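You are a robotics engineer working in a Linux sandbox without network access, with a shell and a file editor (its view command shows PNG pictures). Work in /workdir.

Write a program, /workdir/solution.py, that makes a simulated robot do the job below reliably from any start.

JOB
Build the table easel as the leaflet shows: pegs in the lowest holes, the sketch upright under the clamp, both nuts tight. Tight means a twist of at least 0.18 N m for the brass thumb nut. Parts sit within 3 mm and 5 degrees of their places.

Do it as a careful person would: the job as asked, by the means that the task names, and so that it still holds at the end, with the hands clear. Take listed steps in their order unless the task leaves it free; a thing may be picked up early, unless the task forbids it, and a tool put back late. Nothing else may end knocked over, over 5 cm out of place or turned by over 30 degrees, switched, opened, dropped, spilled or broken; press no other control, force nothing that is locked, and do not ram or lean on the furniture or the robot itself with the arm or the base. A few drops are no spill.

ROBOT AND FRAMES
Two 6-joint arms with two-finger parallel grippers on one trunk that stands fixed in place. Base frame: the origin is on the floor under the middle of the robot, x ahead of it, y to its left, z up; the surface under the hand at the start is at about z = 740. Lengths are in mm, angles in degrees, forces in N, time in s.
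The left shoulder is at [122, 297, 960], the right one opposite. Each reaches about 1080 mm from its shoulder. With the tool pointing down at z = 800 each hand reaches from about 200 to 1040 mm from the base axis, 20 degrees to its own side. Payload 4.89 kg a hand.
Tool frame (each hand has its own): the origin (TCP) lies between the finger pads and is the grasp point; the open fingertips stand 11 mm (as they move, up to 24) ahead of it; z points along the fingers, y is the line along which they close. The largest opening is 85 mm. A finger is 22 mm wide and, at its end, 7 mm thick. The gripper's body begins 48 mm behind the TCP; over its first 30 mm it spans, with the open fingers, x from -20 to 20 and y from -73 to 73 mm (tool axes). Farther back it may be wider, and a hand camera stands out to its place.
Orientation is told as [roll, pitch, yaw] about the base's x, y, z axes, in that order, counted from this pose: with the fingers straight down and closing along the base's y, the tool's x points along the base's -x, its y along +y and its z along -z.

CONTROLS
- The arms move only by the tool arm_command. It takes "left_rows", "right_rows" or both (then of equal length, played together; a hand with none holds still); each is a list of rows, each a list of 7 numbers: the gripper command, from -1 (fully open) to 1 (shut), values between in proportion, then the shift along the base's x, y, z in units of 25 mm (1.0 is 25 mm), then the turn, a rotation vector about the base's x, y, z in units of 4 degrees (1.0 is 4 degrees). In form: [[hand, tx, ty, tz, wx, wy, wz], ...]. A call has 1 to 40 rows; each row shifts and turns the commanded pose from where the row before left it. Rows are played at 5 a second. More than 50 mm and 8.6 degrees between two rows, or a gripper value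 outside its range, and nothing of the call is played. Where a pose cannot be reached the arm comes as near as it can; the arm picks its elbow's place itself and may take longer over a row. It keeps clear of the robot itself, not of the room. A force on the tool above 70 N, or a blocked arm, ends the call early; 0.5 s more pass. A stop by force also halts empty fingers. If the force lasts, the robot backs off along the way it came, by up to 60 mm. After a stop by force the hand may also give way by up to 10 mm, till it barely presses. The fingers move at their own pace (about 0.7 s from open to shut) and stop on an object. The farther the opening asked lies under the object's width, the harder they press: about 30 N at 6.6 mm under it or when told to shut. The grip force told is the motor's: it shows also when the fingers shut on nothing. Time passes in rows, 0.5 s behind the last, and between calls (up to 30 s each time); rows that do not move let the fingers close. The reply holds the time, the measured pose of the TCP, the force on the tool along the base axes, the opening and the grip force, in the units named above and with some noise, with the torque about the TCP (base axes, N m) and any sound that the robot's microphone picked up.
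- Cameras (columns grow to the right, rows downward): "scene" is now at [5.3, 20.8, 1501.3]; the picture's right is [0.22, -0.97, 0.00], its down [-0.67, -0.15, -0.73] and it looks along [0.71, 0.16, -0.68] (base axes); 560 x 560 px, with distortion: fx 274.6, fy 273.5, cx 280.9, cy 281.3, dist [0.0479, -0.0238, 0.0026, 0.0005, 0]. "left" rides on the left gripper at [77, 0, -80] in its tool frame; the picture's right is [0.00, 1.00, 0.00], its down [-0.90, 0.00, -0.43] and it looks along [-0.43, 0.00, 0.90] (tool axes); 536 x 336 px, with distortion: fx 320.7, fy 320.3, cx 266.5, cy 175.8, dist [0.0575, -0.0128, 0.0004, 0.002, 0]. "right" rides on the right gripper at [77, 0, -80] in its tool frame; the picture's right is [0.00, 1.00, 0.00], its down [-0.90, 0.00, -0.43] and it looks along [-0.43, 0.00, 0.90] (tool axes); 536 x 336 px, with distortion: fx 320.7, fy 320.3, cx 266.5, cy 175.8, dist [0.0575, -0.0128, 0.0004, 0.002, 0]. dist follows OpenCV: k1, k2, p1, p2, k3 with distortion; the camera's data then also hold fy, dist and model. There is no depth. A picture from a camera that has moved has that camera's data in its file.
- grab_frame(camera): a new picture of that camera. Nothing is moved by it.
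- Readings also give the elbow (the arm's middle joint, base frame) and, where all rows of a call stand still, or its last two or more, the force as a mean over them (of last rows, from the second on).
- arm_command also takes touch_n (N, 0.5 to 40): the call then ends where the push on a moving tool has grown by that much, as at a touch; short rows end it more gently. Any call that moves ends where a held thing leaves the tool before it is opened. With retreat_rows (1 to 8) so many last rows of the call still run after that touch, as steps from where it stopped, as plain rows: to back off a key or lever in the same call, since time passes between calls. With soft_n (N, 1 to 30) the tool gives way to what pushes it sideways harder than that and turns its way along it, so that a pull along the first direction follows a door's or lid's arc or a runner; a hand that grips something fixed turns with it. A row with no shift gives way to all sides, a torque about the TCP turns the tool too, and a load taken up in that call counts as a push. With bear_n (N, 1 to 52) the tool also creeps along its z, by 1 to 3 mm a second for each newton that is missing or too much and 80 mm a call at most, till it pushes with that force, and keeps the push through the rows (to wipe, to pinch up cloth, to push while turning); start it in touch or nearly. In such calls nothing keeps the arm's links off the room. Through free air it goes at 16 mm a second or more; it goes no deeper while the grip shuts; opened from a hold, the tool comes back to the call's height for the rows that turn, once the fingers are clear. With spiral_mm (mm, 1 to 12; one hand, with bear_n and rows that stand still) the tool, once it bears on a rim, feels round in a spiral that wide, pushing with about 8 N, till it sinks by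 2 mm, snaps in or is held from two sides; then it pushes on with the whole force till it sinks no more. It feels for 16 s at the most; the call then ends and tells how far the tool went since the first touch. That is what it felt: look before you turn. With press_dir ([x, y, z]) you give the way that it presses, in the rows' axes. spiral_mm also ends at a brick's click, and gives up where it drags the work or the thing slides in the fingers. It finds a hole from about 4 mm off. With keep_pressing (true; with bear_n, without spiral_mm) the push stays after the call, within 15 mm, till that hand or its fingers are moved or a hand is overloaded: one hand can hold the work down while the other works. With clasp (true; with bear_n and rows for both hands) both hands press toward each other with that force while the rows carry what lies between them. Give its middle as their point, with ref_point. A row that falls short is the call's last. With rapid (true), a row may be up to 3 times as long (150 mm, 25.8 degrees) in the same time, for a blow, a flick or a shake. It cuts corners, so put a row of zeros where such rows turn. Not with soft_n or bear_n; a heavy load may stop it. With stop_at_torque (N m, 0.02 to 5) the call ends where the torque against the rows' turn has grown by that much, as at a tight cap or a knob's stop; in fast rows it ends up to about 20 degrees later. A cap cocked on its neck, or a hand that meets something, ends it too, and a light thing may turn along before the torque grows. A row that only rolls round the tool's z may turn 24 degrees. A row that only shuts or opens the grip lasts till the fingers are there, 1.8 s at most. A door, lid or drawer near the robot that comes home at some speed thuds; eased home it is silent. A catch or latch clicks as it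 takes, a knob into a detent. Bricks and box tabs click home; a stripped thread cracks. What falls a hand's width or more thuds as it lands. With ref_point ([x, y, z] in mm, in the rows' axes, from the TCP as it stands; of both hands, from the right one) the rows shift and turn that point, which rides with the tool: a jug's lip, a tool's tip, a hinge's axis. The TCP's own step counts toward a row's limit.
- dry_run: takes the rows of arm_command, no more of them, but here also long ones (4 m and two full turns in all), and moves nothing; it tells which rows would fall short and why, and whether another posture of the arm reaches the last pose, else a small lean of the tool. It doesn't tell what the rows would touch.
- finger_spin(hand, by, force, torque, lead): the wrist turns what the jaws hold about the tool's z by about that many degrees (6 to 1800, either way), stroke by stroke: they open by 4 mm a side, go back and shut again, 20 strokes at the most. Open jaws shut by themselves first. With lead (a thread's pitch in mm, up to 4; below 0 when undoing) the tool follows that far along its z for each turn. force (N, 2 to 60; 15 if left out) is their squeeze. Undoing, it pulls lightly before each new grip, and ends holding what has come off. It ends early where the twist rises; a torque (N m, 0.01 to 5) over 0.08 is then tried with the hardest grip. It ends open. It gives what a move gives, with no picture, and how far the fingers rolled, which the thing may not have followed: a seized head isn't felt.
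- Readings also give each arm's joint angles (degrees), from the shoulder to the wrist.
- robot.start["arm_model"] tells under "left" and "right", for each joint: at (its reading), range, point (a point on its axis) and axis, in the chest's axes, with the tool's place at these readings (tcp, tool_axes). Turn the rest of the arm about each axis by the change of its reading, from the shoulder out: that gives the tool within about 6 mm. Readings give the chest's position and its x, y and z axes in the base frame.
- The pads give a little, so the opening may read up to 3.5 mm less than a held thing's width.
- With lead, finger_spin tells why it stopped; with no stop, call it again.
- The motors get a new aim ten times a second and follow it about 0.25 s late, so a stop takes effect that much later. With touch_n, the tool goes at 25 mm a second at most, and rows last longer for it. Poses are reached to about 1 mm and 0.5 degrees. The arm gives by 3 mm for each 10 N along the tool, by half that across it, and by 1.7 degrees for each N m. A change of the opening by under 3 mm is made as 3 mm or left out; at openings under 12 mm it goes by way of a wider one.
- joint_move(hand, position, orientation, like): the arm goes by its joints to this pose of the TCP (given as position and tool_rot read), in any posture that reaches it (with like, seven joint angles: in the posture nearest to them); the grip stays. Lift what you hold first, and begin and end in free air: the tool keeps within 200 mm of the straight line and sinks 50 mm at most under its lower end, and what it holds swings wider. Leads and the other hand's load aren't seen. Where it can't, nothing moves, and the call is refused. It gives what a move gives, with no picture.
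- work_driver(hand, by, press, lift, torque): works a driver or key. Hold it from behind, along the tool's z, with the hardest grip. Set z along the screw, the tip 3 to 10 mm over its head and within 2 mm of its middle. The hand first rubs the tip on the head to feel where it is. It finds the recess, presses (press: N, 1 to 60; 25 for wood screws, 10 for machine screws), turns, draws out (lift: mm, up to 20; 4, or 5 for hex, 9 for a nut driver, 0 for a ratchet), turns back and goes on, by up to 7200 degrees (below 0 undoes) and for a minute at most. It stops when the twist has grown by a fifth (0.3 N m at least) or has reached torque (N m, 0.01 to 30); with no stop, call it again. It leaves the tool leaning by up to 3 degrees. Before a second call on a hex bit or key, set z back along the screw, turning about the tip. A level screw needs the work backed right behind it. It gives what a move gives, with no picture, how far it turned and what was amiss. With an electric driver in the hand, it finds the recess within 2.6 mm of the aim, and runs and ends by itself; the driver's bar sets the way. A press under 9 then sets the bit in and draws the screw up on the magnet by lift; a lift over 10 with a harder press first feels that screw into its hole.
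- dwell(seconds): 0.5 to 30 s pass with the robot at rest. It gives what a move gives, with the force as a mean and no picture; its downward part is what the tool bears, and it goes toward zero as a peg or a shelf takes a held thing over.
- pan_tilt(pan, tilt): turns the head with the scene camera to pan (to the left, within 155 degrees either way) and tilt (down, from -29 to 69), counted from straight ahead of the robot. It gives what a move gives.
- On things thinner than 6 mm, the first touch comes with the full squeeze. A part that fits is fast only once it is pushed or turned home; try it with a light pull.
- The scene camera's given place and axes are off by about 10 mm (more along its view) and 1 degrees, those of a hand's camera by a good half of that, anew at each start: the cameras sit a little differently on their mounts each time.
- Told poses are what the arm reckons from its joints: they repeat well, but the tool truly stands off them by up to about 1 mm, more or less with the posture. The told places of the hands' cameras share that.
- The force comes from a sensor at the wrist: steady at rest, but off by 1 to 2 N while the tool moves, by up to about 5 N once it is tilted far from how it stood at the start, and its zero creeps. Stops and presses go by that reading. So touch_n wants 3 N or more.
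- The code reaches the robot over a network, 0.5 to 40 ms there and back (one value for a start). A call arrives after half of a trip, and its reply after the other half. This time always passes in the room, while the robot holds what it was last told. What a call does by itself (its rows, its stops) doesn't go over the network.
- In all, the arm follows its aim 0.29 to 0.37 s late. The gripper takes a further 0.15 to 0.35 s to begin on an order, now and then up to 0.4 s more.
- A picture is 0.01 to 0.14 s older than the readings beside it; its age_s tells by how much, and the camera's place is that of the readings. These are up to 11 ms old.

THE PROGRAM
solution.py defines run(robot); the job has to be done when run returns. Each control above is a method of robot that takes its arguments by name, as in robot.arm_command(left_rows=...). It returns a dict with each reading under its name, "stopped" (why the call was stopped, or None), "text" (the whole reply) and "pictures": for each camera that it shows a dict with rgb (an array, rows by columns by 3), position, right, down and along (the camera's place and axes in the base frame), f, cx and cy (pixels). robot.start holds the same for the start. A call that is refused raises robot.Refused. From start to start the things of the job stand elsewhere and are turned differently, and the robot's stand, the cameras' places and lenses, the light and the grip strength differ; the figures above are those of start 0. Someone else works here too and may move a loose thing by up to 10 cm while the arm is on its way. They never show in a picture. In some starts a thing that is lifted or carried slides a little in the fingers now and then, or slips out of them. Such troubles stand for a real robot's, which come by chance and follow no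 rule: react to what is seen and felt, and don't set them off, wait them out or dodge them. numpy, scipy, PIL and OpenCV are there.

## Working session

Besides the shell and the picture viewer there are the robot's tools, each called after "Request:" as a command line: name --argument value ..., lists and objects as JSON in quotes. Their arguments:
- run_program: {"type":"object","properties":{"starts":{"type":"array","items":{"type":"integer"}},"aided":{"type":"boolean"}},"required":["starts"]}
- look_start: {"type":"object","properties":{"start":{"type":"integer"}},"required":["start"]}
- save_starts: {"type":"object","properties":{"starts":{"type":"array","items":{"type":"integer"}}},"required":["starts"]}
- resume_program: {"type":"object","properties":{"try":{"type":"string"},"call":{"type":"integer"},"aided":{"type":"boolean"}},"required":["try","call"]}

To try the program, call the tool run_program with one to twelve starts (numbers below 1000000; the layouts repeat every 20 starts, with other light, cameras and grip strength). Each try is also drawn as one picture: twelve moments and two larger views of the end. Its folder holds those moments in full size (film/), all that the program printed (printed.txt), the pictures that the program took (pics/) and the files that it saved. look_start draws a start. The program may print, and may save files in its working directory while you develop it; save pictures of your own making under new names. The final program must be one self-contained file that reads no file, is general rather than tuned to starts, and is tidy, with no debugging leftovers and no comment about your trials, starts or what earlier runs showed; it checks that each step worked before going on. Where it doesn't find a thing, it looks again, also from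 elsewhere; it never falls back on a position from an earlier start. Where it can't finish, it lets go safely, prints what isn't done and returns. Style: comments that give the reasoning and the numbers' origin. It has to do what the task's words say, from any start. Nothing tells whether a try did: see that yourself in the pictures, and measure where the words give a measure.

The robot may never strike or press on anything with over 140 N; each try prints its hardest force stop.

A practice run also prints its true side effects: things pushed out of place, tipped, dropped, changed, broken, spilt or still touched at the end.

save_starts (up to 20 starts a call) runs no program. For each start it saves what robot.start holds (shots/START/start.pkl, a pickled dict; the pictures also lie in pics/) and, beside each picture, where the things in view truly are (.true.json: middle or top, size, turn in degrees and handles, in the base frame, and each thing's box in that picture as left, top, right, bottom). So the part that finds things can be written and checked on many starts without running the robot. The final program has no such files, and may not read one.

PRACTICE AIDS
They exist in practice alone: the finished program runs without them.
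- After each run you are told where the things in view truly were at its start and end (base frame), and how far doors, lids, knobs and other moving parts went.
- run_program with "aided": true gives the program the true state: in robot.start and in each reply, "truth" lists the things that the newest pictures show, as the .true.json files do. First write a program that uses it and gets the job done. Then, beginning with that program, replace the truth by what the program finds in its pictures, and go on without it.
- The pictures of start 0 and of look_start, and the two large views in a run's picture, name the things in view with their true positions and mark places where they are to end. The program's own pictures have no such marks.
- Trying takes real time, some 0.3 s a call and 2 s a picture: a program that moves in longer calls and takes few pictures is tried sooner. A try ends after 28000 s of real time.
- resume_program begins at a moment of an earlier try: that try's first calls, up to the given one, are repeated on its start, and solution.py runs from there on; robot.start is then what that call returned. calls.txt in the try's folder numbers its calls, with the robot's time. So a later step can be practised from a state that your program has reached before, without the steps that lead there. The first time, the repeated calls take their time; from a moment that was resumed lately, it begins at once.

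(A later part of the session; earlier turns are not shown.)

```bash
cd /workdir/dev && cat p9_job.py
```

```text
# ---------------------------------------------------------------------------
# The job.
# ---------------------------------------------------------------------------
# The leaflet's steps: each part, and its place in the base's frame.
STEPS = [("upright", FEET @ shift(side * SPAN)) for side in (1, -1)]
STEPS += [("peg", EASEL @ shift(side * SPAN, 8, LOW_HOLE) @ rx(90)) for side in (-1, 1)]
STEPS += [("ledge", EASEL @ shift(0, 0, LEDGE_Z)),
          ("canvas", EASEL @ shift(0, -16.5, LEDGE_Z + BOARD)),
          ("clamp", EASEL @ shift(0, 0, LEDGE_Z + BOARD + CANVAS[2])),
          ("rail", EASEL @ shift(0, 0, POST))]
STEPS += [(kind, EASEL @ shift(side * SPAN, 0, POST + BOARD + z)) for kind, z in (("washer", 0), ("nut", 2)) for side in (-1, 1)]
STEPS += [("cup", RECESS @ shift(0, 0, -11))]
COUNTS = collections.Counter(kind for kind, _ in STEPS)
MOVABLE = list(COUNTS)
LIGHT = ("upright", "peg", "ledge", "clamp", "rail", "cup")     # these may be laid aside

# How a part goes home along its own z. gates: how far from its place it must pass a rim, the
# first where it meets its mates; stop: how far from its place the fingers must leave it;
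# push: the force that shows that it is home, in N; looks: where it is held while the camera
# measures the mates, as (lengthwise, towards the front, over the first gate). A board hides
# what is under it, so it is held aside, and lengthwise once so that the far stud shows too.
# retreat: how far the hand backs straight off afterwards; at the top it has little reach left.
Fitting = collections.namedtuple("Fitting", "gates stop push looks retreat", defaults=[45])
FITTINGS = {
    "upright": Fitting([SOCKET_DEPTH], 0, 20, [(0, 0, 25), (0, 0, 5)]),
    "peg": Fitting([16], 0, 26, [(0, 0, 25), (0, 0, 5)]),
    "ledge": Fitting([STUD_TIP - LEDGE_Z, POST - LEDGE_Z], 0, 5, [(0, 42, 25)]),
    "canvas": Fitting([6], 0, 3, [(0, 15, 25)]),
    "clamp": Fitting([49, 21, 6], 0, 6, [(0, 55, 25), (70, 55, 25)]),
    "rail": Fitting([STUD_TIP - POST], 0, 6, [(0, 40, 25), (70, 40, 25)]),
    "washer": Fitting([10], 5.3, 3, [(0, 0, 27), (0, 25, 14), (0, -25, 14)], 32),
    "nut": Fitting([8], 5.3, 3, [(0, 0, 27), (0, 25, 14), (0, -25, 14)], 30),
    "cup": Fitting([11, 7], 0, 9, [(0, 0, 40)]),
}
# Where a part is tried again when it lands on a rim, in mm from the first aim. The narrowest
# lead-in, a stud's, catches it from 1.2 mm off, so these leave no gaps.
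PROBES = [(0, 0)] + [(1.9 * np.cos(a), 1.9 * np.sin(a)) for a in np.radians([0, 180, 60, 240, 120, 300])]

# The camera's x, y (to the arm's own side) and height over the table, the tool's pitch and
# yaw, and the opening. Together the two arms' views cover the table from several sides.
SURVEY = [(560, 420, 540, 15, 0, 85), (730, 400, 500, -5, 0, 50), (780, 440, 450, 5, -75, 85),
          (680, 90, 490, -5, 0, 85), (540, 70, 520, 15, 0, 50), (620, 40, 450, 5, 70, 85)]
# Close views of a thing: the tool's pitch and yaw, the distance for the base, and the opening.
CLOSE_UPS = [(0, 0, 400, 85), (-25, 70, 330, 60), (-30, 0, 280, 85), (-10, -45, 360, 60), (10, -90, 400, 85)]


class Job(Hands):
    base = None

    def built(self, kinds=None):
        return [t for t in self.things if t.place is not None and (kinds is None or t.kind in kinds)]

    def move_easel(self, move):
        for thing in self.built():
            thing.pose = move @ thing.pose

    # -- Looking ------------------------------------------------------------
    def tour(self, round_number):
        """Views of the whole table; each further round takes them from other places. What
        stands there may be unknown, so the arms stay over the canvas and the leaflet."""
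        unknown = [Thing("unknown", shift(x, 0, self.table), plain_shape((depth, 1600, height)))
                   for x, depth, height in ((600, 400, 140), (1100, 640, 275))]
        self.things += unknown
        dx, dy, dyaw = ((0, 0, 0), (-50, 70, 25), (20, -70, -25))[round_number % 3]
        views = []
        try:
            for arm in self.arms:
                self.park(self.other(arm))
                for x, y, height, pitch, yaw, arm.opening in SURVEY:
                    tool = rz(arm.sign * (yaw + dyaw)) @ ry(pitch) @ DOWN
                    eye = np.array([x + dx, arm.sign * (y + dy), self.table + height])
                    views += self.view_from(arm, moved(tool, eye - (tool @ CAMERA)[:3, 3]))
        finally:
            self.things = [t for t in self.things if t not in unknown]
        return views

    def view_from(self, arm, tool):
        """A list of one view, or of none if the arm cannot get there."""
        poses = self.route(arm, tool)
        return [] if poses is None or arm.play(poses) else [arm.look()]

    def close_ups(self, arm, centre, scale=1.0):
        self.park(self.other(arm))
        views = []
        for pitch, yaw, distance, arm.opening in CLOSE_UPS:
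            tool = rz(-arm.sign * yaw) @ ry(pitch) @ DOWN
            views += self.view_from(arm, moved(tool, centre - apply(tool @ CAMERA, (0, 0, scale * distance))))
        return views

    def first_sight(self, views):
        """Learn the table's tints, and the cameras' mounts from the base, which way round
        ever its edges fit best."""
        for arm in self.arms:
            # The table top is the least red thing in view, and fills about half of it.
            tints = np.vstack([v.tints()[~v.blind & (v.rgb[..., 0] < 250)] for v in views if v.arm is arm])
            arm.teal = np.median(tints[tints[:, 0] < np.percentile(tints[:, 0], 15) + 0.1], 0)

        def best(arm, guesses):
            results = []
            for guess in guesses:
                arm.mount = CAMERA
                results.append((*calibrate(arm, [v for v in views if v.arm is arm], guess), arm.mount))
            return max(results, key=lambda result: result[1], default=(None, 0, CAMERA))

        # A camera that sees little of the base may settle on wrong edges, so it starts once
        # more from where the other one has found it.
        guesses = [place @ under for _, place, under in Plan(views, self.table).candidates("base", False)]
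        results = [best(arm, guesses) for arm in self.arms]
        surer = max(results, key=lambda result: result[1])
        results = [result if result is surer else max(result, best(arm, surer[:1]), key=lambda result: result[1])
                   for arm, result in zip(self.arms, results)] if guesses else results
        log("first sight", min(r[1] for r in results), [(untwist(inv(CAMERA) @ m), b[2, 3], e) for b, e, m in results])  #DEV
        if min(edges for _, edges, _ in results) < 0.65 or gap(results[0][0], results[1][0])[0] > 10:
            raise Trouble("the base is not in sight")
        for arm, (_, _, mount) in zip(self.arms, results):
            arm.mount = mount
        for view in views:
            view.hang()
        self.table = np.mean([base[2, 3] for base, _, _ in results])
        self.base = Thing("base", surer[0])
        self.base.place = shift()
        self.things = [self.base]

    def survey(self, round_number):
        """Find the easel and all loose things anew."""
        views = self.tour(round_number)
        if self.base is None:
            self.first_sight(views)
        plan = Plan(views, self.table)
        if self.top is None:
            self.top = plan.top
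        self.things = self.built()
        guesses = [self.base.pose] + [place @ under for _, place, under in plan.candidates("base", False)]
        fits = []
        for guess in guesses:
            parts = [Thing(t.kind, guess @ t.place) for t in self.things]
            move, edges = fit(views, parts, guess, FROM_AFAR, (), (14, 8, 4, 2.5))
            fits.append((edges, move @ guess))
        edges, pose = max(fits, key=lambda found: found[0])
        if edges < 0.4:
            raise Trouble("the easel is not in sight")
        self.move_easel(pose @ inv(self.base.pose))
        for thing in self.things:
            plan.strike_out(thing)

        def add(kind, pose):
            self.things.append(Thing(kind, pose))
            plan.strike_out(self.things[-1])

        def missing(kind):
            return COUNTS.get(kind, 1) - sum(t.kind == kind for t in self.things)

        for kind in LOOKS:
            for _ in range(missing(kind)):
                merit, pose = plan.find(kind, self.solids())
                if merit < 0.6 and kind in MOVABLE:
                    merit, pose = plan.find(kind, self.solids(), anywhere=True)
                log("  found", kind, "%.2f" % merit, pose is not None and (pose[:3, 3], round(heading(pose[:3, 0]))))  #DEV
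                if merit < (0.3 if kind == "leaflet" else 0.45):      # only its foot is sought by colour
                    break
                add(kind, pose)
                if kind == "canvas" and pose[2, 3] > self.table + 4 and pose[2, 2] > 0.9:
                    add("holder", moved(pose, (0, 0, -8)))
                if kind == "block":
                    self.things[-1].pose = block = max((pose, pose @ rz(180)), key=lambda T: sum(
                        plan.brass(T @ seat) for seat in SEATS["nut"] + SEATS["washer"]))
                    for small, seats in SEATS.items():
                        for seat in seats:
                            part = Thing(small, block @ seat)
                            move, edges = fit(views, [part], part.pose, (2, 2, 1e-3, 1e-3, 1e-3, 1e-3), self.solids())
                            log("  seat", small, edges, plan.brass(part.pose))  #DEV
                            if missing(small) and (edges > 0.7 if small == "peg" else plan.brass(part.pose) > 0.35):
                                add(small, move @ part.pose)

    def measure(self):
        """Close views of the base fix each camera's mount more exactly than the far ones."""
        heights = []
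        for arm in self.arms:
            views, mount = self.close_ups(arm, apply(self.base.pose, (0, 0, 30))), arm.mount
            pose, edges = calibrate(arm, views, self.base.pose, self.solids([self.base]))
            log("measure", arm.side, len(views), edges, untwist(inv(CAMERA) @ arm.mount), pose[:3, 3], heading(pose[:3, 0]))  #DEV
            if edges < 0.6:
                arm.mount = mount
                raise Trouble("the base is not where it was")
            self.base.pose = pose
            heights.append(pose[2, 3])
        for thing in self.things:
            thing.pose = moved(thing.pose, (0, 0, np.mean(heights) - (pose[2, 3] if thing is self.base else self.table)))
        self.table = np.mean(heights)

    # -- Planning -----------------------------------------------------------
    def station(self, goal, tool, fitting, look=(0, 0, 25)):
        """The tool's pose for one of a fitting's looks; tool is its pose in the part's frame."""
        lengthwise, aside, height = look
        T = goal @ shift(0, 0, fitting.gates[0] + height) @ tool
        front = T[:3, 1] * (-1 if T[:3, 1] @ self.base.pose[:3, 1] > 0 else 1)
        return moved(T, aside * front + lengthwise * np.cross(T[:3, 1], goal[:3, 2]))

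    def seatings(self, thing, place):
        """The arms and grips that can seat a thing, each with its best turn of the place."""
        fitting = FITTINGS[thing.kind]
        found = {}
        # The other hand holds the base against a peg, which it cannot if the arms cross.
        for arm in (a for a in self.arms if thing.kind != "peg" or a.sign * place[0, 3] < 0):
            obstacles = self.obstacles(arm, [thing], [self.other(arm).rest])

            def merit(goal, grip):
                way_in = [self.station(goal, grip.tool, fitting, fitting.looks[0])]
                way_in += [goal @ shift(0, 0, h) @ grip.tool for h in np.linspace(fitting.gates[0] + 8, fitting.stop, 4)]
                # A peg is seen best, and the hand is highest, with the camera straight above it.
                rolled = abs(way_in[0][2, 1]) if thing.kind == "peg" else 0
                if way_in[0][2, 2] > -0.3 or rolled > 0.6:
                    return -np.inf
                room = self.room_along(arm, way_in, obstacles, grip.width, close=True, enough=ENOUGH)
                if room >= ENOUGH:
                    way_out = [way_in[-1] @ shift(0, 0, -d) for d in (0, 20, fitting.retreat)]
                    room = min(room, self.room_along(arm, way_out, obstacles, grip.width + 12, close=True))
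                return min(room, AMPLE) - AMPLE + self.ease(arm, way_in[0]) - 12 * rolled if room >= ENOUGH else -np.inf

            known = {}      # many pairs of grip and turn put the tool in the same pose
            for grip, way in itertools.product((g for g in grips(thing.kind) if g.builds), likenesses(thing.kind)):
                key = ((way @ grip.tool).round(3) + 0).tobytes()
                if key not in known:
                    known[key] = merit(self.base.pose @ place @ way, grip)
                if known[key] - grip.cost > found.get((arm, grip), [-np.inf])[0]:
                    found[arm, grip] = Hold(known[key] - grip.cost, arm, grip, None, place @ way)
        return list(found.values())

    def best_way(self, kind, place):
        """The holds that can seat a part of that kind; and the best of them that can also
        take one where it lies, or None, with that part."""
        if not self.loose(kind):
            raise Trouble("no %s is in sight" % kind)
        among = self.seatings(self.loose(kind)[0], place)
        options = [(hold, thing) for thing in self.loose(kind) for hold in self.holds(thing, thing.pose, among)]
        return among, *max(options, key=lambda option: option[0].merit, default=(None, self.loose(kind)[0]))

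    def rehearse(self, base_pose, skip=()):
        """Go through the steps in thought, with the base at that pose. Yields for each the
        room as it will then be and the result of best_way. The skipped things are left out."""
        stage = copy.copy(self)
        stage.base = Thing("base", base_pose)
        stage.things = [stage.base] + [t for t in self.things if t is not self.base and t not in skip]
        for kind, place in STEPS:
            if stage.loose(kind):
                among, hold, thing = stage.best_way(kind, place)
                yield stage, among, hold, thing
                stage.things.remove(thing)
            stage.things.append(Thing(kind, base_pose @ place))
            stage.things[-1].place = place

    def base_spot(self):
        """Where to build: facing the robot and about 600 mm ahead, as the arms hardly reach
        the nuts beyond 700. Costs are in mm from there. Parts in the way can be laid aside;
        the block, the canvas and the leaflet stay where they are."""
        others = [(t, t.footprint()) for t in self.things if t is not self.base]
        wishes = [(shift(x, y, self.table) @ rz(yaw - 90), 0) for x in range(545, 730, 10)
                  for y in range(-220, 230, 10) for yaw in range(-30, 31, 10)] + [(self.base.pose, -60)]
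        options = []
< truncated lines 262-314 >
...  break
            if any(self.shift_to(thing, self.free_spots(thing, keep_off), lambda spot: self.holds(thing, spot, among))
                   for thing in self.loose(kind)):
                continue
            neighbours = [t for thing in self.loose(kind) if not self.holds(thing, thing.pose) for t in self.loose()
                          if t is not thing and t.kind in LIGHT and self.holds(thing, thing.pose, but=[t])]
            if not any(self.shift_to(t, self.free_spots(t, keep_off + [t.footprint(30)])) for t in neighbours):
                break
        raise Trouble("no hand can bring a %s to its place" % kind)

    def brace(self, arm, busy):
        """Press the base down while the other hand goes through the busy poses: a peg takes
        more force than the 6 N at which the base slides. With 48 N on the plate's front half,
        friction holds 40 N in line with the peg, and 20 N from the plate's far end."""
        obstacles = self.obstacles(arm, [self.base], busy)
        with_base = self.obstacles(arm, (), busy)
        peg_x = apply(inv(self.base.pose), busy[0][:3, 3])[0]
        points = [(x, y) for x in (-108, -75, -45, -15, 15, 45, 75, 108) for y in (-55, -35, -12)
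                  if np.hypot(*RECESS[:2, 3] - (x, y)) > 32]
        ways = itertools.product(points, (15, 30, 42), range(0, 360, 30), range(0, 360, 45))
        arm.opening, tried = 0, 0
        for (x, y), lean, towards, roll in sorted(ways, key=lambda way: abs(way[0][0] - peg_x) + 2 * way[1]):
            touch = self.base.pose @ shift(x, y, PLATE + lean / 5) @ rz(towards) @ ry(lean) @ rz(roll) @ shift(0, 0, 24) @ DOWN
            poses = [moved(touch, (0, 0, dz)) for dz in (10, 30, 50)]
            if self.room_along(arm, poses, obstacles, 0, enough=12) < 12 or self.room_along(arm, poses, with_base, 0) < 5:
                continue
            # While the hand presses, its aim lies some 22 mm under the plate's top.
            if not self.guard_allows(arm, [poses[-1], touch, moved(touch, (0, 0, -22))], busy):
                continue
            poses, tried = self.route(arm, poses[-1]), tried + 1
            if poses is None and tried < 12:
                continue
            if poses is None or arm.play(poses):
                break
            log("  brace", round(peg_x), x, y, lean, towards, roll)  #DEV
            arm.way_out = arm.aim
            arm.line(moved(touch, (0, 0, 8)))
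            arm.play([arm.aim] * 10, bear_n=48, press_dir=[0, 0, -1], keep_pressing=True)
            log("  braced", arm.pose[:3, 3] - touch[:3, 3], arm.force)  #DEV
            return
        raise Trouble("the free hand cannot hold the base")

    def sight_easel(self, views, but=None):
        easel = [t for t in self.built() if t is not but]
        self.move_easel(shift(0, 0, self.table - self.base.pose[2, 3]))
        move, edges = fit(views, easel, self.base.pose, CLOSE_UP, self.solids(easel), (14, 8, 4, 2.5))
        log("  easel", untwist(inv(self.base.pose) @ move @ self.base.pose), edges)  #DEV
        if edges < 0.4:
            shot("lost", views[-1], easel, self.solids(easel))  #DEV
            raise Trouble("the easel is not where it was")
        self.move_easel(move)

    def line_up(self, arm, place, views):
        """Measure the load and its mates in the same pictures, so that the camera's own
        errors cancel, and return the pose that the load is to end in."""
        thing = arm.load
        views.append(arm.look())
        if self.in_hand(arm, views[-1]) < 0.3 and len(views) == 1:
            raise Trouble("the %s is not seen in the fingers" % thing.kind)
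        views[-1].load = placed(thing.shape, arm.pose @ thing.held)
        if len(views) == 1:
            self.sight_easel(views)
        mates = sorted(self.built(["upright"]), key=lambda t: gap(t.place, place)[0])
        if thing.kind in ("upright", "cup"):
            mates = [self.base]
        elif thing.kind in ROUND:
            mates = mates[:1]
        for mate in mates:
            # An upright may lean any way within its play, which is 3 mm at its top.
            pivot, sigma = (self.base.pose @ place, (1.5, 1.5, 1, 0.3, 0.3, 0.3)) if mate is self.base else \
                (mate.pose @ shift(0, 0, SOCKET_DEPTH / 2), (1.2, 1.2, 0.7, 0.6, 0.6, 0.3))
            move, edges = fit(views, [mate], pivot, sigma, self.solids([mate, thing]), (10, 5, 2.5))
            mate.pose = move @ mate.pose
            log("  mate", untwist(inv(pivot) @ move @ pivot), edges, "top", apply(inv(self.base.pose @ mate.place) @ mate.pose, (0, 0, POST)) - [0, 0, POST])  #DEV
        shot("line_" + thing.kind, views[-1], mates + [Thing(thing.kind, arm.pose @ thing.held)], self.solids(mates + [thing]))  #DEV
        one, two = (t.pose @ inv(t.place) @ place for t in (mates[0], mates[-1]))
        return one @ twist(untwist(inv(one) @ two) / 2)

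    def press(self, arm, goal, fitting, idle):
        """Go along the goal's z until the push is reached, in short steps at the gates, and
        give way to what pushes or twists the load aside. idle: the force and torque in free
        air. Returns how far the load then is from its place."""
        axes, drag, strains = goal[:3, :3], 0, 0
        for _ in range(80):
            load = arm.pose @ arm.load.held
            left = (inv(goal) @ load)[2, 3]
            force = (arm.force - idle[0]) @ axes
            torque = arm.torque - idle[1] + np.cross(arm.pose[:3, 3] - load[:3, 3], arm.force - idle[0]) / 1000
            log("    ", untwist(inv(goal) @ load), force, torque @ axes, arm.width)  #DEV
            # A snug part's drag grows with depth. At the first rim it is still under 9 N, and
            # at the end 5 N more than the last drag show that the part is home.
            inside = fitting.stop + 1.5 < left < fitting.gates[0] - 2
            push = min(fitting.push, np.inf if inside else 9 if left > fitting.gates[0] - 2 else drag + 5)
            strains += force[2] > push
            if strains > (3 if inside and arm.load.kind == "upright" else 0) or left < fitting.stop - (3 if fitting.stop == 0 else 6):
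                break
            drag = max(force[2], 0) if inside else drag
            step = min(left - gate - 1 for gate in fitting.gates + [-1] if left > gate - 5)
            step = 0 if force[2] > push else np.clip(step, 2.5, np.clip(fitting.gates[0] / 4, 2.5, 18))
            # The arm bends by 0.15 mm a newton sideways; under 1.5 N and 0.08 N m the readings
            # are noise. A part that jams is eased by 4 degrees a N m, twice the arm's own give.
            give = np.where(np.abs(force[:2]) > 1.5, 0.15 * force[:2], 0)
            ease = np.clip(4 * torque, -0.8, 0.8) * (np.abs(torque) > 0.08) * (inside and force[2] > 3)
            about = shift(*load[:3, 3])
            aim = moved(about @ turn(ease) @ inv(about) @ arm.aim, axes @ [*give, -step])
            stopped = arm.line(aim, 4.5, touch_n=push + 4)
            if stopped:
                log("    stopped", stopped, arm.force)  #DEV
                strains += 1
        return (inv(goal) @ arm.pose @ arm.load.held)[2, 3]

    def insert(self, arm, goal, fitting):
        """Press the load home; where it lands on a rim, lift it and try beside that spot."""
        thing, height = arm.load, fitting.gates[0] + 2
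        for tries, (dx, dy) in enumerate(PROBES):
            across = arm.pose[:3, 1]
            aim = moved(goal, dx * np.cross(goal[:3, 2], across) + dy * across)
            arm.settle(aim @ shift(0, 0, height) @ inv(thing.held))
            left = self.press(arm, aim, fitting, (arm.force, arm.torque))
            # Heights are good to 1.5 mm, so the same one again and again may well be the end.
            if left < fitting.stop + 2.5 + 0.2 * tries:
                return
            log("  stuck", dx, dy, left)  #DEV
            height = left + 3
            if min(abs(left - gate) for gate in fitting.gates) > 4.5:
                break
            arm.line(moved(arm.pose, 3 * goal[:3, 2]))
        raise Trouble("the %s sticks %.0f mm short of its place" % (thing.kind, left))

    def drive(self, arm, goal, fitting, place):
        """Push a peg home. Its hole catches it from 0.7 mm off only, finer than the arm steps,
        so from the rim it is felt in. Once in, it is never pulled: the upright would come too."""
        thing = arm.load
        arm.settle(goal @ shift(0, 0, fitting.gates[0] + 2) @ inv(thing.held))
        idle = arm.force, arm.torque
        for _ in range(4):
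            left = self.press(arm, goal, fitting, idle)
            if left > fitting.gates[0] - 2:
                arm.play([arm.aim] * 5, bear_n=8, spiral_mm=3.5, press_dir=[float(v) for v in -goal[:3, 2]])
                log("  spiral", untwist(inv(goal) @ arm.pose @ thing.held), arm.force - idle[0])  #DEV
                continue
            # The base may have slid, so the depth is measured on the upright itself.
            goal = self.line_up(arm, place, [])
            left = (inv(goal) @ arm.pose @ thing.held)[2, 3]
            log("  depth", left)  #DEV
            if left < 1.8:
                break
        if left > fitting.gates[0] - 2:
            raise Trouble("the peg does not find its hole")

    def seat(self, arm, place):
        thing, fitting = arm.load, FITTINGS[arm.load.kind]
        helper, goal, views = self.other(arm), self.base.pose @ place, []

        def station(*look):
            return self.station(goal, inv(thing.held), fitting, *look)

        self.travel(arm, station(fitting.looks[0]))
        if thing.kind == "peg":
            home = goal @ inv(thing.held)
            self.brace(helper, [station(), goal @ shift(0, 0, -15) @ inv(thing.held), home @ shift(0, 0, -fitting.retreat)])
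        goal = self.line_up(arm, place, views)
        arm.way_out = station()
        for look in fitting.looks[1:]:
            poses = between(arm.aim, station(look), 12)
            if self.room_along(arm, poses, self.obstacles(arm), close=True) > ENOUGH and not arm.play(poses + poses[-1:]):
                goal = self.line_up(arm, place, views)
        if any(fitting.looks[-1][:2]):
            arm.line(station((0, 0, 10)), 12)
        if thing.kind == "peg":
            self.drive(arm, goal, fitting, place)
        else:
            self.insert(arm, goal, fitting)
        if thing.kind == "nut":
            log("  tight", self.screw(arm, goal))
        else:
            arm.line(moved(arm.pose, goal[:3, 2] * 0.5))
        self.let_go(arm, arm.pose @ shift(0, 0, -fitting.retreat))
        thing.place = EASEL @ inv(FEET) @ place if thing.kind == "upright" else place
        for part in self.built():
            part.pose = self.base.pose @ part.place
        helper.back_out()
        self.park(helper)
        view = arm.look()
        self.sight_easel([view], thing)
        move, edges = fit([view], [thing], thing.pose, (2, 2, 4, 1, 1, 1), self.solids([thing]))
        log("  result", untwist(inv(thing.pose) @ move @ thing.pose), edges)  #DEV
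        shot("done_" + thing.kind, view, [t for t in self.built() if t is not thing] + [Thing(thing.kind, move @ thing.pose)])  #DEV

    def screw(self, arm, goal):
        """The stud's pitch is 1 mm, so the nut takes six turns. It is tightened to 0.28 N m,
        which leaves the sensor's 0.03 N m of noise three times over the 0.18 asked for.
        Returns whether that twist was reached with the nut down on its washer."""
        by = 1800
        for _ in range(8):
            stopped = arm.read(arm.robot.finger_spin(hand=arm.side, by=by, force=20, torque=0.28, lead=float(np.sign(by))))["stopped"]
            arm.aim = arm.pose
            left = (inv(goal) @ arm.pose @ arm.load.held)[2, 3]
            log("    spin", by, left, arm.width, arm.force, arm.torque)  #DEV
            if by > 0 and left < 3 and "rose to the torque asked" in str(stopped):
                return True
            if left < -5:
                break
            # A nut that binds high on its stud sits askew; a turn back frees it.
            by = -360 if stopped and by > 0 and left >= 3 else 1800
        return False

    # -- After a mishap -----------------------------------------------------
    def clear_hands(self):
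        """Back out of close quarters, and put down what a hand still holds."""
        for arm in self.arms:
            if arm.lost:        # it is taken to lie under the hand until it is found again
                self.solids()
                thing, arm.load, arm.lost = arm.load, None, False
                thing.pose = moved(thing.pose, (0, 0, self.table - thing.outline()[:, 2].min()))
            if not arm.load and arm.opening == 0 and arm.width > 1:
                arm.jaws(arm.width + 12)
            arm.back_out()
        for arm in self.arms:
            if arm.load:
                self.park(self.other(arm))
                self.put_away(arm)

    def put_away(self, arm):
        """Set the load down as it lay before: where it came from, or on the bare table."""
        thing, hold = arm.load, arm.hold
        stand_in = Thing(thing.kind, hold.source)
        spots = itertools.chain([hold.source] * (thing.kind != "canvas"), self.free_spots(stand_in, [self.base.footprint(40)]))
        tried = []
        for spot in itertools.islice(spots, 400):
            if len(tried) < 3 and all(gap(spot, other)[0] > 80 for other in tried) and self.holds(thing, spot, [hold]):
                if self.set_down(arm, spot, doubt=True):
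                    return
                tried.append(spot)
        raise Trouble("there is no room to put the %s down" % thing.kind)


def run(robot):
    job = Job(robot)
    tasks = [("setting the base", job.place_base), ("measuring", job.measure), ("making room", job.prepare)]
    tasks += [("fitting the " + kind, functools.partial(job.build, kind, place)) for kind, place in STEPS]
    troubles, unsure = 0, True
    DEV["W"], total = job, len(tasks)  #DEV
    if RESUME: del tasks[:restore(job, pickle.loads(base64.b64decode(RESUME)))]; unsure = False  #DEV
    while tasks and troubles < 4:
        try:
            if unsure:
                job.clear_hands()
                job.survey(troubles)
                unsure = False
                checkpoint(job, total - len(tasks))  #DEV
            tasks[0][1]()
            del tasks[0]
            checkpoint(job, total - len(tasks))  #DEV
            if total - len(tasks) >= STOP: return  #DEV
        except (Trouble, robot.Refused) as trouble:
            print("While %s: %s." % (tasks[0][0], trouble))
            log("TROUBLE", trouble); [shot("trouble", a.look(), [t for t in job.things if t.kind in SHAPES]) for a in job.arms if gap(a.pose, a.rest)[0] > 30]  #DEV
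            if STRICT: return  #DEV
            troubles, unsure = troubles + 1, True
    print("left:", [t[0] for t in tasks])  #DEV
    for arm in job.arms:
        try:
            job.park(arm)
        except Trouble as trouble:
            print(trouble)
```

```bash
cd /workdir/dev && sed -n 252,322p p9_job.py; cat x_dev.py build.py; cat z_drop.py z_skim.py; cat t_lies.py t_survey.py vw.py
```

```text
            stage.things[-1].place = place

    def base_spot(self):
        """Where to build: facing the robot and about 600 mm ahead, as the arms hardly reach
        the nuts beyond 700. Costs are in mm from there. Parts in the way can be laid aside;
        the block, the canvas and the leaflet stay where they are."""
        others = [(t, t.footprint()) for t in self.things if t is not self.base]
        wishes = [(shift(x, y, self.table) @ rz(yaw - 90), 0) for x in range(545, 730, 10)
                  for y in range(-220, 230, 10) for yaw in range(-30, 31, 10)] + [(self.base.pose, -60)]
        options = []
        for pose, cost in wishes:
            x, y, askew = pose[0, 3], pose[1, 3], abs(wrap(heading(pose[:3, 0]) + 90))
            cost += 0.5 * abs(x - 600) + 2 * max(x - 680, 0) + 0.2 * abs(y) + 0.5 * askew + 5 * max(askew - 30, 0)
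            centre, size, angle = Thing("base", pose).footprint()
            patch = centre, np.add(size, 0 if pose is self.base.pose else 30), angle
            in_way = [t for t, other in others if overlap(patch, other)]
            if inset(self.top, cv2.boxPoints((centre, size, angle))).min() > 3 and all(t.kind in LIGHT for t in in_way):
                options.append((cost + 40 * len(in_way), pose, in_way))
        best, tried = (np.inf, None, None), []
        for cost, pose, in_way in sorted(options, key=lambda option: option[0]):
            if cost >= best[0] or len(tried) == 14:
                break
            if all(distance + 2 * angle > 45 for distance, angle in (gap(pose, other) for other in tried)):
                tried.append(pose)
                # The pegs may push the base back by some 8 mm.
                for _, among, hold, thing in self.rehearse(pose @ shift(0, 8), in_way):
                    # A washer laid on the bare table is hard to take up again.
                    cost += 4 * max(-hold.merit - 6, 0) if hold else 1000 if not among else 250 if thing.kind == "washer" else 50
                    if cost >= best[0]:
                        break
                log("  spot", pose[:2, 3], round(heading(pose[:3, 0]) + 90), len(in_way), cost, thing.kind)  #DEV
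                best = min(best, (cost, pose, in_way), key=lambda option: option[0])
        if best[1] is None:
            raise Trouble("there is no room for the base")
        return best[1:]

    def place_base(self):
        pose, in_way = self.base_spot()
        for thing in in_way:
            if not self.shift_to(thing, self.free_spots(thing, [Thing("base", pose).footprint(40)])):
                raise Trouble("the %s cannot be laid aside" % thing.kind)
        if pose is not self.base.pose and not self.shift_to(self.base, [pose]):
            raise Trouble("the base cannot be moved")

    def prepare(self):
        """Move what the growing easel would bar from the hands, while it can still be had."""
        for stage, among, hold, thing in self.rehearse(self.base.pose):
            if hold is None and not stage.holds(thing, thing.pose):
                self.shift_to(thing, self.free_spots(thing, [self.base.footprint(40)]),
                              lambda spot: stage.holds(thing, spot, among))

    # -- Building -----------------------------------------------------------
    def build(self, kind, place):
        """Fetch a part and seat it. One that no grip takes straight there is first laid
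        down where one does, or freed of a neighbour."""
        keep_off = [self.base.footprint(40)]
        for _ in range(3):
            among, hold, thing = self.best_way(kind, place)
            if hold:
                self.take(thing, hold)
                return self.seat(hold.arm, hold.place)
            if not among:
                break
            if any(self.shift_to(thing, self.free_spots(thing, keep_off), lambda spot: self.holds(thing, spot, among))
                   for thing in self.loose(kind)):
                continue
            neighbours = [t for thing in self.loose(kind) if not self.holds(thing, thing.pose) for t in self.loose()
                          if t is not thing and t.kind in LIGHT and self.holds(thing, thing.pose, but=[t])]
            if not any(self.shift_to(t, self.free_spots(t, keep_off + [t.footprint(30)])) for t in neighbours):
                break
        raise Trouble("no hand can bring a %s to its place" % kind)
import pickle,os,time,base64
np.set_printoptions(precision=2,suppress=True,linewidth=200)
DEV={'n':0,'W':None,'shots':True}
def log(*a):
    W=DEV['W']; t=max(x.reply['time_s'] for x in W.arms) if W else 0
    print('%6.1f'%t,*[('%.2f'%x if isinstance(x,float) else x) for x in a],flush=True,file=DEV.setdefault('file',None) or DEV.update(file=open('log.txt','w')) or DEV['file'])
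def heard(a):
    if DEV['W'] and extra(a): log('   #',a.side,extra(a),a.force,a.width)
def shot(name,v,things,screens=(),s=2):
    if not DEV['shots']: return
    v=copy.copy(v); v.load=[]
    im=cv2.resize(v.rgb[:,:,::-1],None,fx=s,fy=s,interpolation=cv2.INTER_CUBIC)
    for th in things:
        t=Trace(v,th.shape,inv(v.pose)@th.pose,[*screens,*[b for o in things if o is not th for b in o.solids()]]).search(2.5); m=t.match(np.zeros(len(t.uv)),1)[0]
        for p,mm in zip(t.uv,m): cv2.circle(im,tuple((((p+.5)*s-.5)*16).round().astype(int)),14,(0,255,0) if abs(mm)<.7 else (255,0,0) if abs(mm)<2 else (0,0,255),-1,cv2.LINE_AA,4)
    DEV['n']+=1; cv2.imwrite('s%03d_%s.jpg'%(DEV['n'],name),im,[cv2.IMWRITE_JPEG_QUALITY,88])
def keep(v):
    W=DEV['W']; DEV['v']=DEV.get('v',0)+1
    if DEV['shots']:
        pickle.dump(dict(rgb=v.rgb,f=v.f[0],fy=v.f[1],cx=v.c[0],cy=v.c[1],dist=v.dist,tool=v.tool,width=v.width,side=v.arm.side,mount=v.arm.mount,teal=v.arm.teal,table=W.table,top=W.top,time=v.arm.reply['time_s'],
            things=[(t.kind,t.pose,t.place,t.held) for t in W.things if t.kind in SHAPES]),open('v%03d.pkl'%DEV['v'],'wb'))
    return v
def extra(a): return [l.split('; the commanded')[0].replace('the force on the tool changed by as much as was asked','TOUCH') for l in a.reply['text'].split('\n') if not l.startswith(('left_','right_','left joints','right joints','chest','head','time_s'))] or ''
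def checkpoint(W,step):
    st=dict(step=step,table=W.table,top=W.top,things=[(t.kind,t.pose,t.place) for t in W.things],arms=[(a.mount,a.teal,a.opening,a.aim) for a in W.arms],time=max(x.reply['time_s'] for x in W.arms))
    pickle.dump(st,open('state_%02d.pkl'%(step+100*DEV.setdefault(step,0)),'wb')); log('== checkpoint',step+100*DEV[step]); DEV[step]+=1
def restore(W,st):
    W.table,W.top=st['table'],st['top']; W.things=[]
    for k,p,pl in st['things']:
        p=twist(untwist(p)); t=Thing(k,p); t.place=pl; W.things.append(t)
        if k=='base': W.base=t
    for a,(m,te,o,aim) in zip(W.arms,st['arms']): a.mount,a.teal,a.opening,a.aim=m,te,o,aim
    return st['step']
# build.py [final] [strict] [stop=N] [resume=TRY:STEP] [extra files]
import sys,glob,pickle,base64
src=''.join(open(p).read() for p in sorted(glob.glob('/workdir/dev/p[0-9]*_*.py')))
args=sys.argv[1:]; kv=dict(a.split('=') for a in args if '=' in a)
if 'final' in args: src=''.join(l for l in src.splitlines(True) if not l.rstrip().endswith('#DEV'))
else:
    res=None
    if 'resume' in kv:
        t,k=kv['resume'].split(':'); raw=open(f'/workdir/runs/{t}/state_{int(k):02d}.pkl','rb').read(); res=base64.b64encode(raw).decode()
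        tm=pickle.loads(raw)['time']; calls=[l.split() for l in open(f'/workdir/runs/{t}/calls.txt')]
        print('resume at call',[c for c in calls if abs(float(c[1])-tm)<.16],tm)
    src+='\n\n'+open('/workdir/dev/x_dev.py').read()+f'\nSTRICT={"strict" in args}\nSTOP={kv.get("stop",99)}\nRESUME={res!r}\n'
    for e in args:
        if e.endswith('.py'): src+='\n\n'+open('/workdir/dev/'+e).read()
open('/workdir/solution.py','w').write(src)
print(len(src.splitlines()),'lines')
import json
TRUE={}
def note_truth(reply):
    for t in (reply.get('truth') or []): TRUE.setdefault(t['name'],[]).append(t)
def run(robot):
    job=Job(robot); DEV['W']=job
    seed=int(abs(np.asarray(robot.start['pictures']['scene']['rgb'],int).sum()))%100000; rng=np.random.default_rng(seed)
    grab=robot.grab_frame
    def look(self):
        r=grab(camera=self.side); note_truth(r); return keep(View(r['pictures'][self.side],self))
    Arm.look=look
    job.survey(0); job.measure(); checkpoint(job,2)
    big=['canvas','cup','clamp','rail','upright','cup'][rng.integers(6)]
    for kind in ['nut','washer','peg','nut','washer',big]:
        try:
            opts=[(h,t) for t in job.loose(kind) for h in job.holds(t,t.pose) if h.grip.builds]
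            if not opts: continue
            hold,thing=max(opts,key=lambda o:o[0].merit); arm=hold.arm
            job.take(thing,hold)
            goal=arm.aim.copy(); goal[:3,3]=620,arm.sign*rng.uniform(0,150),1060
            poses=job.route(arm,goal) or [arm.aim]
            k=int(rng.integers(0,min(len(poses),6)+1)); k=k*(rng.random()<.7)
            rows=arm.rows(poses[:k+3]+[poses[:k+3][-1]]*3)
            for r in rows[max(k-1,0):]: r[0]=1-min(hold.grip.width+20,85)/42.5
            at=poses[min(k+1,len(poses)-1)][:3,3]
            r=arm.read(robot.arm_command(**{arm.side+'_rows':rows})); arm.aim=arm.pose; arm.opening=hold.grip.width+20
            log('DROP',kind,'row',k,'from',thing.pose[:3,3] if 0 else hold and arm.hold.source[:3,3],'near',at)
            job.things.remove(thing); arm.load=None
        except Trouble as e:
            log('TROUBLE',e); job.clear_hands()
    TRUE.clear(); DEV['mark']=DEV['v']; views=job.tour(0); log('TOUR views',DEV['mark']+1,DEV['v'])
    names={'brass thumb nut':'nut','brass washer':'washer','ledge peg':'peg',{'canvas':'sketched canvas','cup':'steel water cup','clamp':'canvas clamp','rail':'top rail','upright':'easel upright'}[big]:big}
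    seen=[]
    for n,k in names.items():
        for t in TRUE.get(n,[]):
            if all(o[0]!=k or np.linalg.norm(np.subtract(o[1]['centre'],t['centre']))>4 for o in seen) and all(o.kind!=k or np.linalg.norm(o.middle()-t['centre'])>8 for o in job.things): seen.append((k,t))
    out=[]
    for k,t in seen:
        c=np.array(t['centre'],float); arm=job.arms[int(c[1]<0)]; n0=DEV['v']
        if c[2]>700:
            try: vs=job.close_ups(arm,c,0.6 if k in ROUND else 0.9)
            except Trouble as e: log('TROUBLE',e)
        log('LIES',k,c,'yaw',t['yaw'],'tilt',t['tilt'],t['foot_top_z'],'views',n0+1,DEV['v']); out.append((k,t,n0+1,DEV['v']))
    pickle.dump(dict(lies=out,tour=DEV['mark']+1,n=len(views)),open('lies.pkl','wb'))
    for k,t,_,_ in out:
        if k=='washer' and t['tilt'] in (0,180) and t['centre'][2]>700:
            th=Thing(k,shift(*t['centre'][:2],t['foot_top_z'][0]+(job.table-740))); job.things.append(th)
            hs=job.holds(th,th.pose)
            if not hs: log('no skim hold'); continue
            try:
                job.take(th,hs[0]); a=hs[0].arm; v=a.look(); log('SKIM',hs[0].grip.skims,a.width,job.in_hand(a,v)); shot('skim',v,[Thing(k,a.pose@th.held)])
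                job.set_down(a,a.hold.source)
            except Trouble as e:
                log('TROUBLE',e); job.clear_hands()
    for a in job.arms: job.park(a)
def run(robot):
    job=Job(robot); DEV['W']=job
    job.survey(0); job.measure(); checkpoint(job,2)
    th=job.loose('washer')[0]; hold=[h for h in job.holds(th,th.pose) if h.grip.cost==0][0]; arm=hold.arm
    sk=[g for g in grips('washer') if g.skims]
    spot=next(s for s in job.free_spots(th) if job.holds(th,s,[Hold(0,arm,g) for g in sk]) and s[1,3]*arm.sign>100 and min(np.hypot(*(t.middle()-s[:3,3])[:2]) for t in job.things if t is not th)>110)
    job.take(th,hold); job.set_down(arm,moved(spot,(0,0,3))); th.pose=spot; checkpoint(job,3)
    for ask,bear,lean,off in VAR:
        try:
            r=robot.grab_frame(camera=arm.side); c=min((t['centre'] for t in r['truth'] if t['name']=='brass washer'),key=lambda c:np.linalg.norm(c-th.pose[:3,3]),default=None)
            if c is not None and c[2]<745: th.pose=shift(c[0],c[1],0)
            th.pose[2,3]=job.table+.2
            gs=[Grip(w@shift(-np.sign(lean)*(11*np.cos(np.radians(lean))+off),0,1.3),21,lean,0,0) for w in all_round(15)]
            hs=job.holds(th,th.pose,[Hold(0,arm,g) for g in gs])
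            if not hs: log('VAR',ask,bear,lean,off,'no hold'); continue
            g=hs[0].grip
            arm.opening=28; job.travel(arm,moved(th.pose@g.entry,(0,0,HOVER))); job.sight(arm,th)
            T=moved(th.pose@g.entry,(0,0,-1.3)); arm.line(moved(T,(0,0,6)),10); arm.settle(moved(T,(0,0,4))); arm.line(moved(T,(0,0,-6)),0.5,touch_n=3); z0=arm.pose[2,3]-T[2,3]; f0=arm.force[2]
            if bear: arm.line(moved(arm.aim,(0,0,-0.3*bear)),1)
            z1=arm.pose[2,3]-T[2,3]; f1=arm.force[2]; arm.opening=ask
            arm.play([arm.aim]*8)
            msg=['VAR',ask,bear,lean,off,'touch',z0,'pressed',z1,f1,'shut',arm.pose[2,3]-T[2,3],arm.force[2],'w',arm.width,arm.squeeze]
            held=inv(arm.pose)@th.pose; arm.line(moved(arm.pose,(0,0,40)),4); w=arm.width,arm.squeeze; arm.play([moved(arm.aim,(0,20*(k%4>1),0)) for k in range(25)]); v=arm.look(); shot('var',v,[Thing('washer',arm.pose@held)])
            log(*msg,'| LIFTED',*w,arm.squeeze,'share',fit([v],[Thing('washer',arm.pose@held)],arm.pose@held,(2,2,1,1,1,1))[1])
            arm.line(moved(T,(0,0,2.5)),6); arm.jaws(33); arm.line(moved(T,(0,0,HOVER)),12)
        except Trouble as e: log('TROUBLE',e)
VAR=[(a,b,l,0) for l in (45,58,30) for a,b in ((20.3,0),(19.7,0),(19.2,0),(19.7,8))]+[(19,8,45,0),(19,0,58,0),(18,0,58,0),(18,8,58,0)]
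# zooms of the close-ups of dropped things: t_lies.py KIND [minimum tilt]
from vw import *
import sys
from mont import mont
ims=[]
for f in sorted(glob.glob('/workdir/runs/030_*/lies.pkl')):
    for k,t,a,b in pickle.load(open(f,'rb'))['lies']:
        if k==sys.argv[1] and b>=a+4 and t['tilt']>=int(sys.argv[2]):
            for n in range(a,a+5):
                W,arm,v=load(None,f[:-8]+f'v{n:03d}.pkl'); h=int(sys.argv[3]); ims.append(cv2.resize(zoom(v,[],t['centre'],h,4)[::-1,::-1].copy(),(190,190),interpolation=cv2.INTER_AREA))
mont(ims[:int(sys.argv[4])*5],'/workdir/m0.png',5,1,flip=False)
# offline survey test on the tour pictures of whole runs: t_survey.py RUNDIR...
from offline import *
from layouts import truth
import time,json
g=load('x_dev.py'); globals().update(g); g['extra']=lambda a:''
V='-v' in sys.argv
g['log']=(lambda *a:print(*[('%.2f'%x if isinstance(x,float) else x) for x in a])) if V else lambda *a:LOG.append(a)
NAME={'base':'easel base','ledge':'canvas ledge','canvas':'sketched canvas','clamp':'canvas clamp','rail':'top rail','cup':'steel water cup','upright':'easel upright','peg':'ledge peg','washer':'brass washer','nut':'brass thumb nut','block':'small parts block'}
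def tour_views(d,W):
    out=[]
    if os.path.exists(d+'/survey.pkl'):
        for q in pickle.load(open(d+'/survey.pkl','rb')):
            a=W.arms[q['side']=='right']; a.pose,a.width=q['tool'],q['width']
            out.append(View(dict(rgb=q['rgb'],f=q['f'][0],fy=q['f'][1],cx=q['c'][0],cy=q['c'][1],dist=q['dist']),a))
        return out
    for p in [p for p in sorted(glob.glob(d+'/pics/*.png')) if '000_' not in p][:12]:
        j=json.load(open(p[:-3]+'json')); a=W.arms['right' in p[-10:]]
        C=np.eye(4); C[:3,:3]=Rotation.from_matrix(np.array([j['right'],j['down'],j['along']]).T).as_matrix(); C[:3,3]=j['position']
        k=min(SURVEY,key=lambda s:np.hypot(s[0]-C[0,3],a.sign*s[1]-C[1,3]))
        if np.hypot(k[0]-C[0,3],a.sign*k[1]-C[1,3])>10: continue
        a.pose,a.width=C@inv(CAMERA),k[5]; j['rgb']=cv2.imread(p)[:,:,::-1].copy(); out.append(View(j,a))
    return out
def check(s,W):
    tr=truth(s%20)+[dict(name='ledge peg',centre=c) for c in {4:[(1038,72)],15:[(989,-20)]}.get(s%20,[])]; line=''
    for t in W.things:
        if t.kind not in NAME: continue
        c=apply(t.pose,(t.hull().min(0)+t.hull().max(0))/2); o=min((o for o in tr if o['name']==NAME[t.kind]),key=lambda o:np.hypot(*(c[:2]-o['centre'][:2])))
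        e=np.hypot(*(c[:2]-o['centre'][:2])); dy=abs(wrap(heading(t.pose[:3,0])-o['yaw'])) if t.kind in('base','ledge','clamp','canvas') else 0
        if e>5 or dy>3: line+=' !%s:%.0f/%.0f'%(t.kind,e,dy)
    for k,n in list(COUNTS.items())+[('block',1),('leaflet',1)]:
        if sum(t.kind==k for t in W.things)!=n: line+=' MISSING '+k
    return line
if __name__=='__main__':
  for a in sys.argv[1:]:
    if a[0]=='-': continue
    for d in sorted(glob.glob('/workdir/runs/'+a)):
        s=int(d.split('start')[1]); t0=time.time(); LOG=[]; W=Job(FakeRobot(s%20)); DEV['W']=W; views=tour_views(d,W); W.tour=lambda n:views
        try: W.survey(0); line=check(s,W)
        except Trouble as e: line='!!! '+str(e)
        fs=[l for l in LOG if l[0]=='first sight']
        print(s,len(views),'z%.1f'%(W.table-740),'fs %.2f'%fs[0][1] if fs else '',' '.join('%s%s'%(l[1][:2],l[2][1:]) for l in LOG if l[0]=='  found'),line,'%.0fs'%(time.time()-t0),flush=True)
# offline access to the views kept by a dev run
import pickle,glob,offline
g=offline.load('x_dev.py'); globals().update({k:v for k,v in g.items() if not k.startswith('__')})
g['log']=lambda *a:print(*[('%.2f'%x if isinstance(x,float) else x) for x in a]); g['extra']=lambda a:''
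def load(run,n):
    d=pickle.load(open(glob.glob(f'/workdir/runs/{run}*/v{n:03d}.pkl')[0] if isinstance(n,int) else n,'rb'))
    W=Job(offline.FakeRobot(0)); a=W.arms[d['side']=='right']; DEV['W']=W
    a.mount,a.teal,a.pose,a.aim,a.width,a.opening=d['mount'],d['teal'],d['tool'],d['tool'],d['width'],d['width']
    W.table,W.top=d['table'],d['top']
    for k,p,pl,h in d['things']:
        t=Thing(k,p); t.place,t.held=pl,h; W.things.append(t)
        if k=='base': W.base=t
        if h is not None: a.load=t
    W.solids()
    return W,a,View(d,a)
def zoom(v,things,at,half=45,s=7,screens=()):
    c=v.project(at)[0].round().astype(int); x0,y0=np.clip(c-half,0,v.size-2*half)
    im=cv2.resize(np.ascontiguousarray(v.rgb[y0:y0+2*half,x0:x0+2*half,::-1]),None,fx=s,fy=s,interpolation=cv2.INTER_CUBIC)
    for th in things:
        t=Trace(v,th.shape,inv(v.pose)@th.pose,[*screens,*[b for o in things if o is not th for b in o.solids()]]).search(2.5); m=t.match(np.zeros(len(t.uv)),1)[0]
        for p,mm in zip(t.uv,m): cv2.circle(im,tuple((((p-[x0,y0]+.5)*s-.5)*16).round().astype(int)),26,(0,255,0) if abs(mm)<.7 else (255,0,0) if abs(mm)<2 else (0,0,255),-1,cv2.LINE_AA,4)
    return im
```

```bash
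cd /workdir/dev && cat ed.py offline.py && cat > t_list.py <<'E'
from vw import *
for f in sorted(glob.glob('/workdir/runs/030_*/lies.pkl')):
    d=pickle.load(open(f,'rb')); print(f.split('/')[-2],d['tour'],d['n'])
    for k,t,a,b in d['lies']:
        if t['tilt']>3 or k=='cup':
            hs=[]
            for n in range(a,b+1):
                q=pickle.load(open(f[:-8]+f'v{n:03d}.pkl','rb')); hs.append(round((q['tool']@shift(0,0,15))[2,3]-740))
            print('   ',k,t['centre'],t['yaw'],t['tilt'],t['foot_top_z'],a,b,hs)
print(t)
E
python3 t_list.py
```

```text
def sub(f,old,new):
    s=open(f).read(); assert s.count(old)==1,(f,old,s.count(old)); open(f,'w').write(s.replace(old,new))
def between(f,a,b,new):
    s=open(f).read(); i=s.index(a); j=s.index(b,i) if b else len(s); open(f,'w').write(s[:i]+new+s[j:])
import pickle,glob,sys,os
class FakeRobot:
    class Refused(Exception): pass
    def __init__(s,n=0): s.start=pickle.load(open(f'/workdir/shots/{n}/start.pkl','rb'))
def load(*extra):
    g={}
    src=''.join(open(p).read() for p in sorted(glob.glob('/workdir/dev/p[0-9]*_*.py')))
    for e in extra: src+='\n\n'+open('/workdir/dev/'+e).read()
    open('/tmp/all_%d.py'%os.getpid(),'w').write(src)
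    exec(compile(src,'/tmp/all_%d.py'%os.getpid(),'exec'),g); return g
def views(g,s,W):
    out=[]
    for d in pickle.load(open(glob.glob(f'/workdir/runs/01[45]_start{s}/survey.pkl')[0],'rb')):
        a=W.arms[d['side']=='right']; a.pose,a.width=d['tool'],d['width']
        out.append(g['View'](dict(rgb=d['rgb'],f=d['f'][0],fy=d['f'][1],cx=d['c'][0],cy=d['c'][1],dist=d['dist']),a))
    return out
030_start20 28 12
    peg [575.0, -18.0, 747.0] -111.0 90 [737.0, 757.0] 59 63 [128, 79, 58, 101, 130]
    canvas [624.0, -131.0, 764.0] -95.0 76 [740.0, 787.0] 64 68 [252, 158, 121, 206, 262]
030_start22 26 12
030_start23 29 12
    peg [821.0, -66.0, 747.0] -63.0 90 [737.0, 757.0] 56 60 [128, 79, 58, 103, 131]
    cup [757.0, -448.0, 763.0] 29.0 87 [736.0, 790.0] 61 65 [145, 95, 74, 119, 147]
030_start25 23 12
    peg [573.0, -197.0, 767.0] -2.0 90 [759.0, 775.0] 50 54 [149, 99, 78, 122, 151]
030_start26 27 12
    nut [679.0, -154.0, 747.0] 58.0 180 [740.0, 755.0] 44 48 [130, 79, 59, 103, 132]
    peg [826.0, -184.0, 747.0] 121.0 90 [739.0, 755.0] 59 62 [129, 59, 103, 131]
    peg [726.0, -108.0, 747.0] -51.0 90 [739.0, 755.0] 63 67 [129, 79, 59, 103, 132]
    upright [643.0, 306.0, 748.0] -17.0 90 [740.0, 756.0] 68 72 [238, 144, 108, 192, 248]
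030_start27 29 12
    nut [622.0, -237.0, 767.0] -131.0 180 [760.0, 775.0] 41 45 [149, 99, 78, 123, 151]
    nut [583.0, -346.0, 774.0] -83.0 90 [756.0, 791.0] 46 50 [156, 106, 85, 130, 159]
    peg [872.0, 59.0, 747.0] 62.0 90 [739.0, 755.0] 61 65 [128, 79, 57, 102, 130]
    cup [582.0, -69.0, 762.0] 43.0 87 [728.0, 797.0] 66 70 [144, 95, 73, 118, 146]
030_start28 29 12
    nut [441.0, -245.0, 747.0] -21.0 180 [740.0, 755.0] 46 50 [128, 78, 58, 102, 130]
    washer [617.0, -263.0, 765.0] -90.0 25 [760.0, 771.0] 51 55 [146, 96, 75, 120, 148]
    peg [485.0, -351.0, 747.0] 164.0 90 [739.0, 755.0] 56 60 [128, 78, 58, 102, 130]
    cup [512.0, 30.0, 765.0] -109.0 0 [740.0, 790.0] 61 65 [146, 97, 76, 120, 149]
030_start29 29 12
    nut [628.0, -98.0, 772.0] 112.0 160 [759.0, 784.0] 41 45 [154, 104, 83, 127, 156]
030_start30 23 12
    nut [691.0, -243.0, 774.0] -36.0 90 [756.0, 791.0] 40 44 [157, 107, 86, 131, 160]
    cup [795.0, 156.0, 763.0] -84.0 87 [730.0, 795.0] 55 59 [144, 95, 74, 118, 147]
030_start31 23 12
    nut [341.0, -290.0, 7.0] 4.0 180 [0.0, 15.0] 35 34 []
    washer [631.0, -125.0, 761.0] 82.0 180 [760.0, 762.0] 39 43 [144, 94, 73, 118, 146]
    peg [648.0, -1.0, 747.0] 168.0 90 [738.0, 756.0] 48 52 [129, 80, 59, 103, 132]
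{'name': 'top rail', 'centre': [838.0, 274.0, 746.0], 'size': [170.0, 24.0, 12.0], 'yaw': -88.0, 'tilt': 0, 'foot_top_z': [740.0, 752.0]}
```

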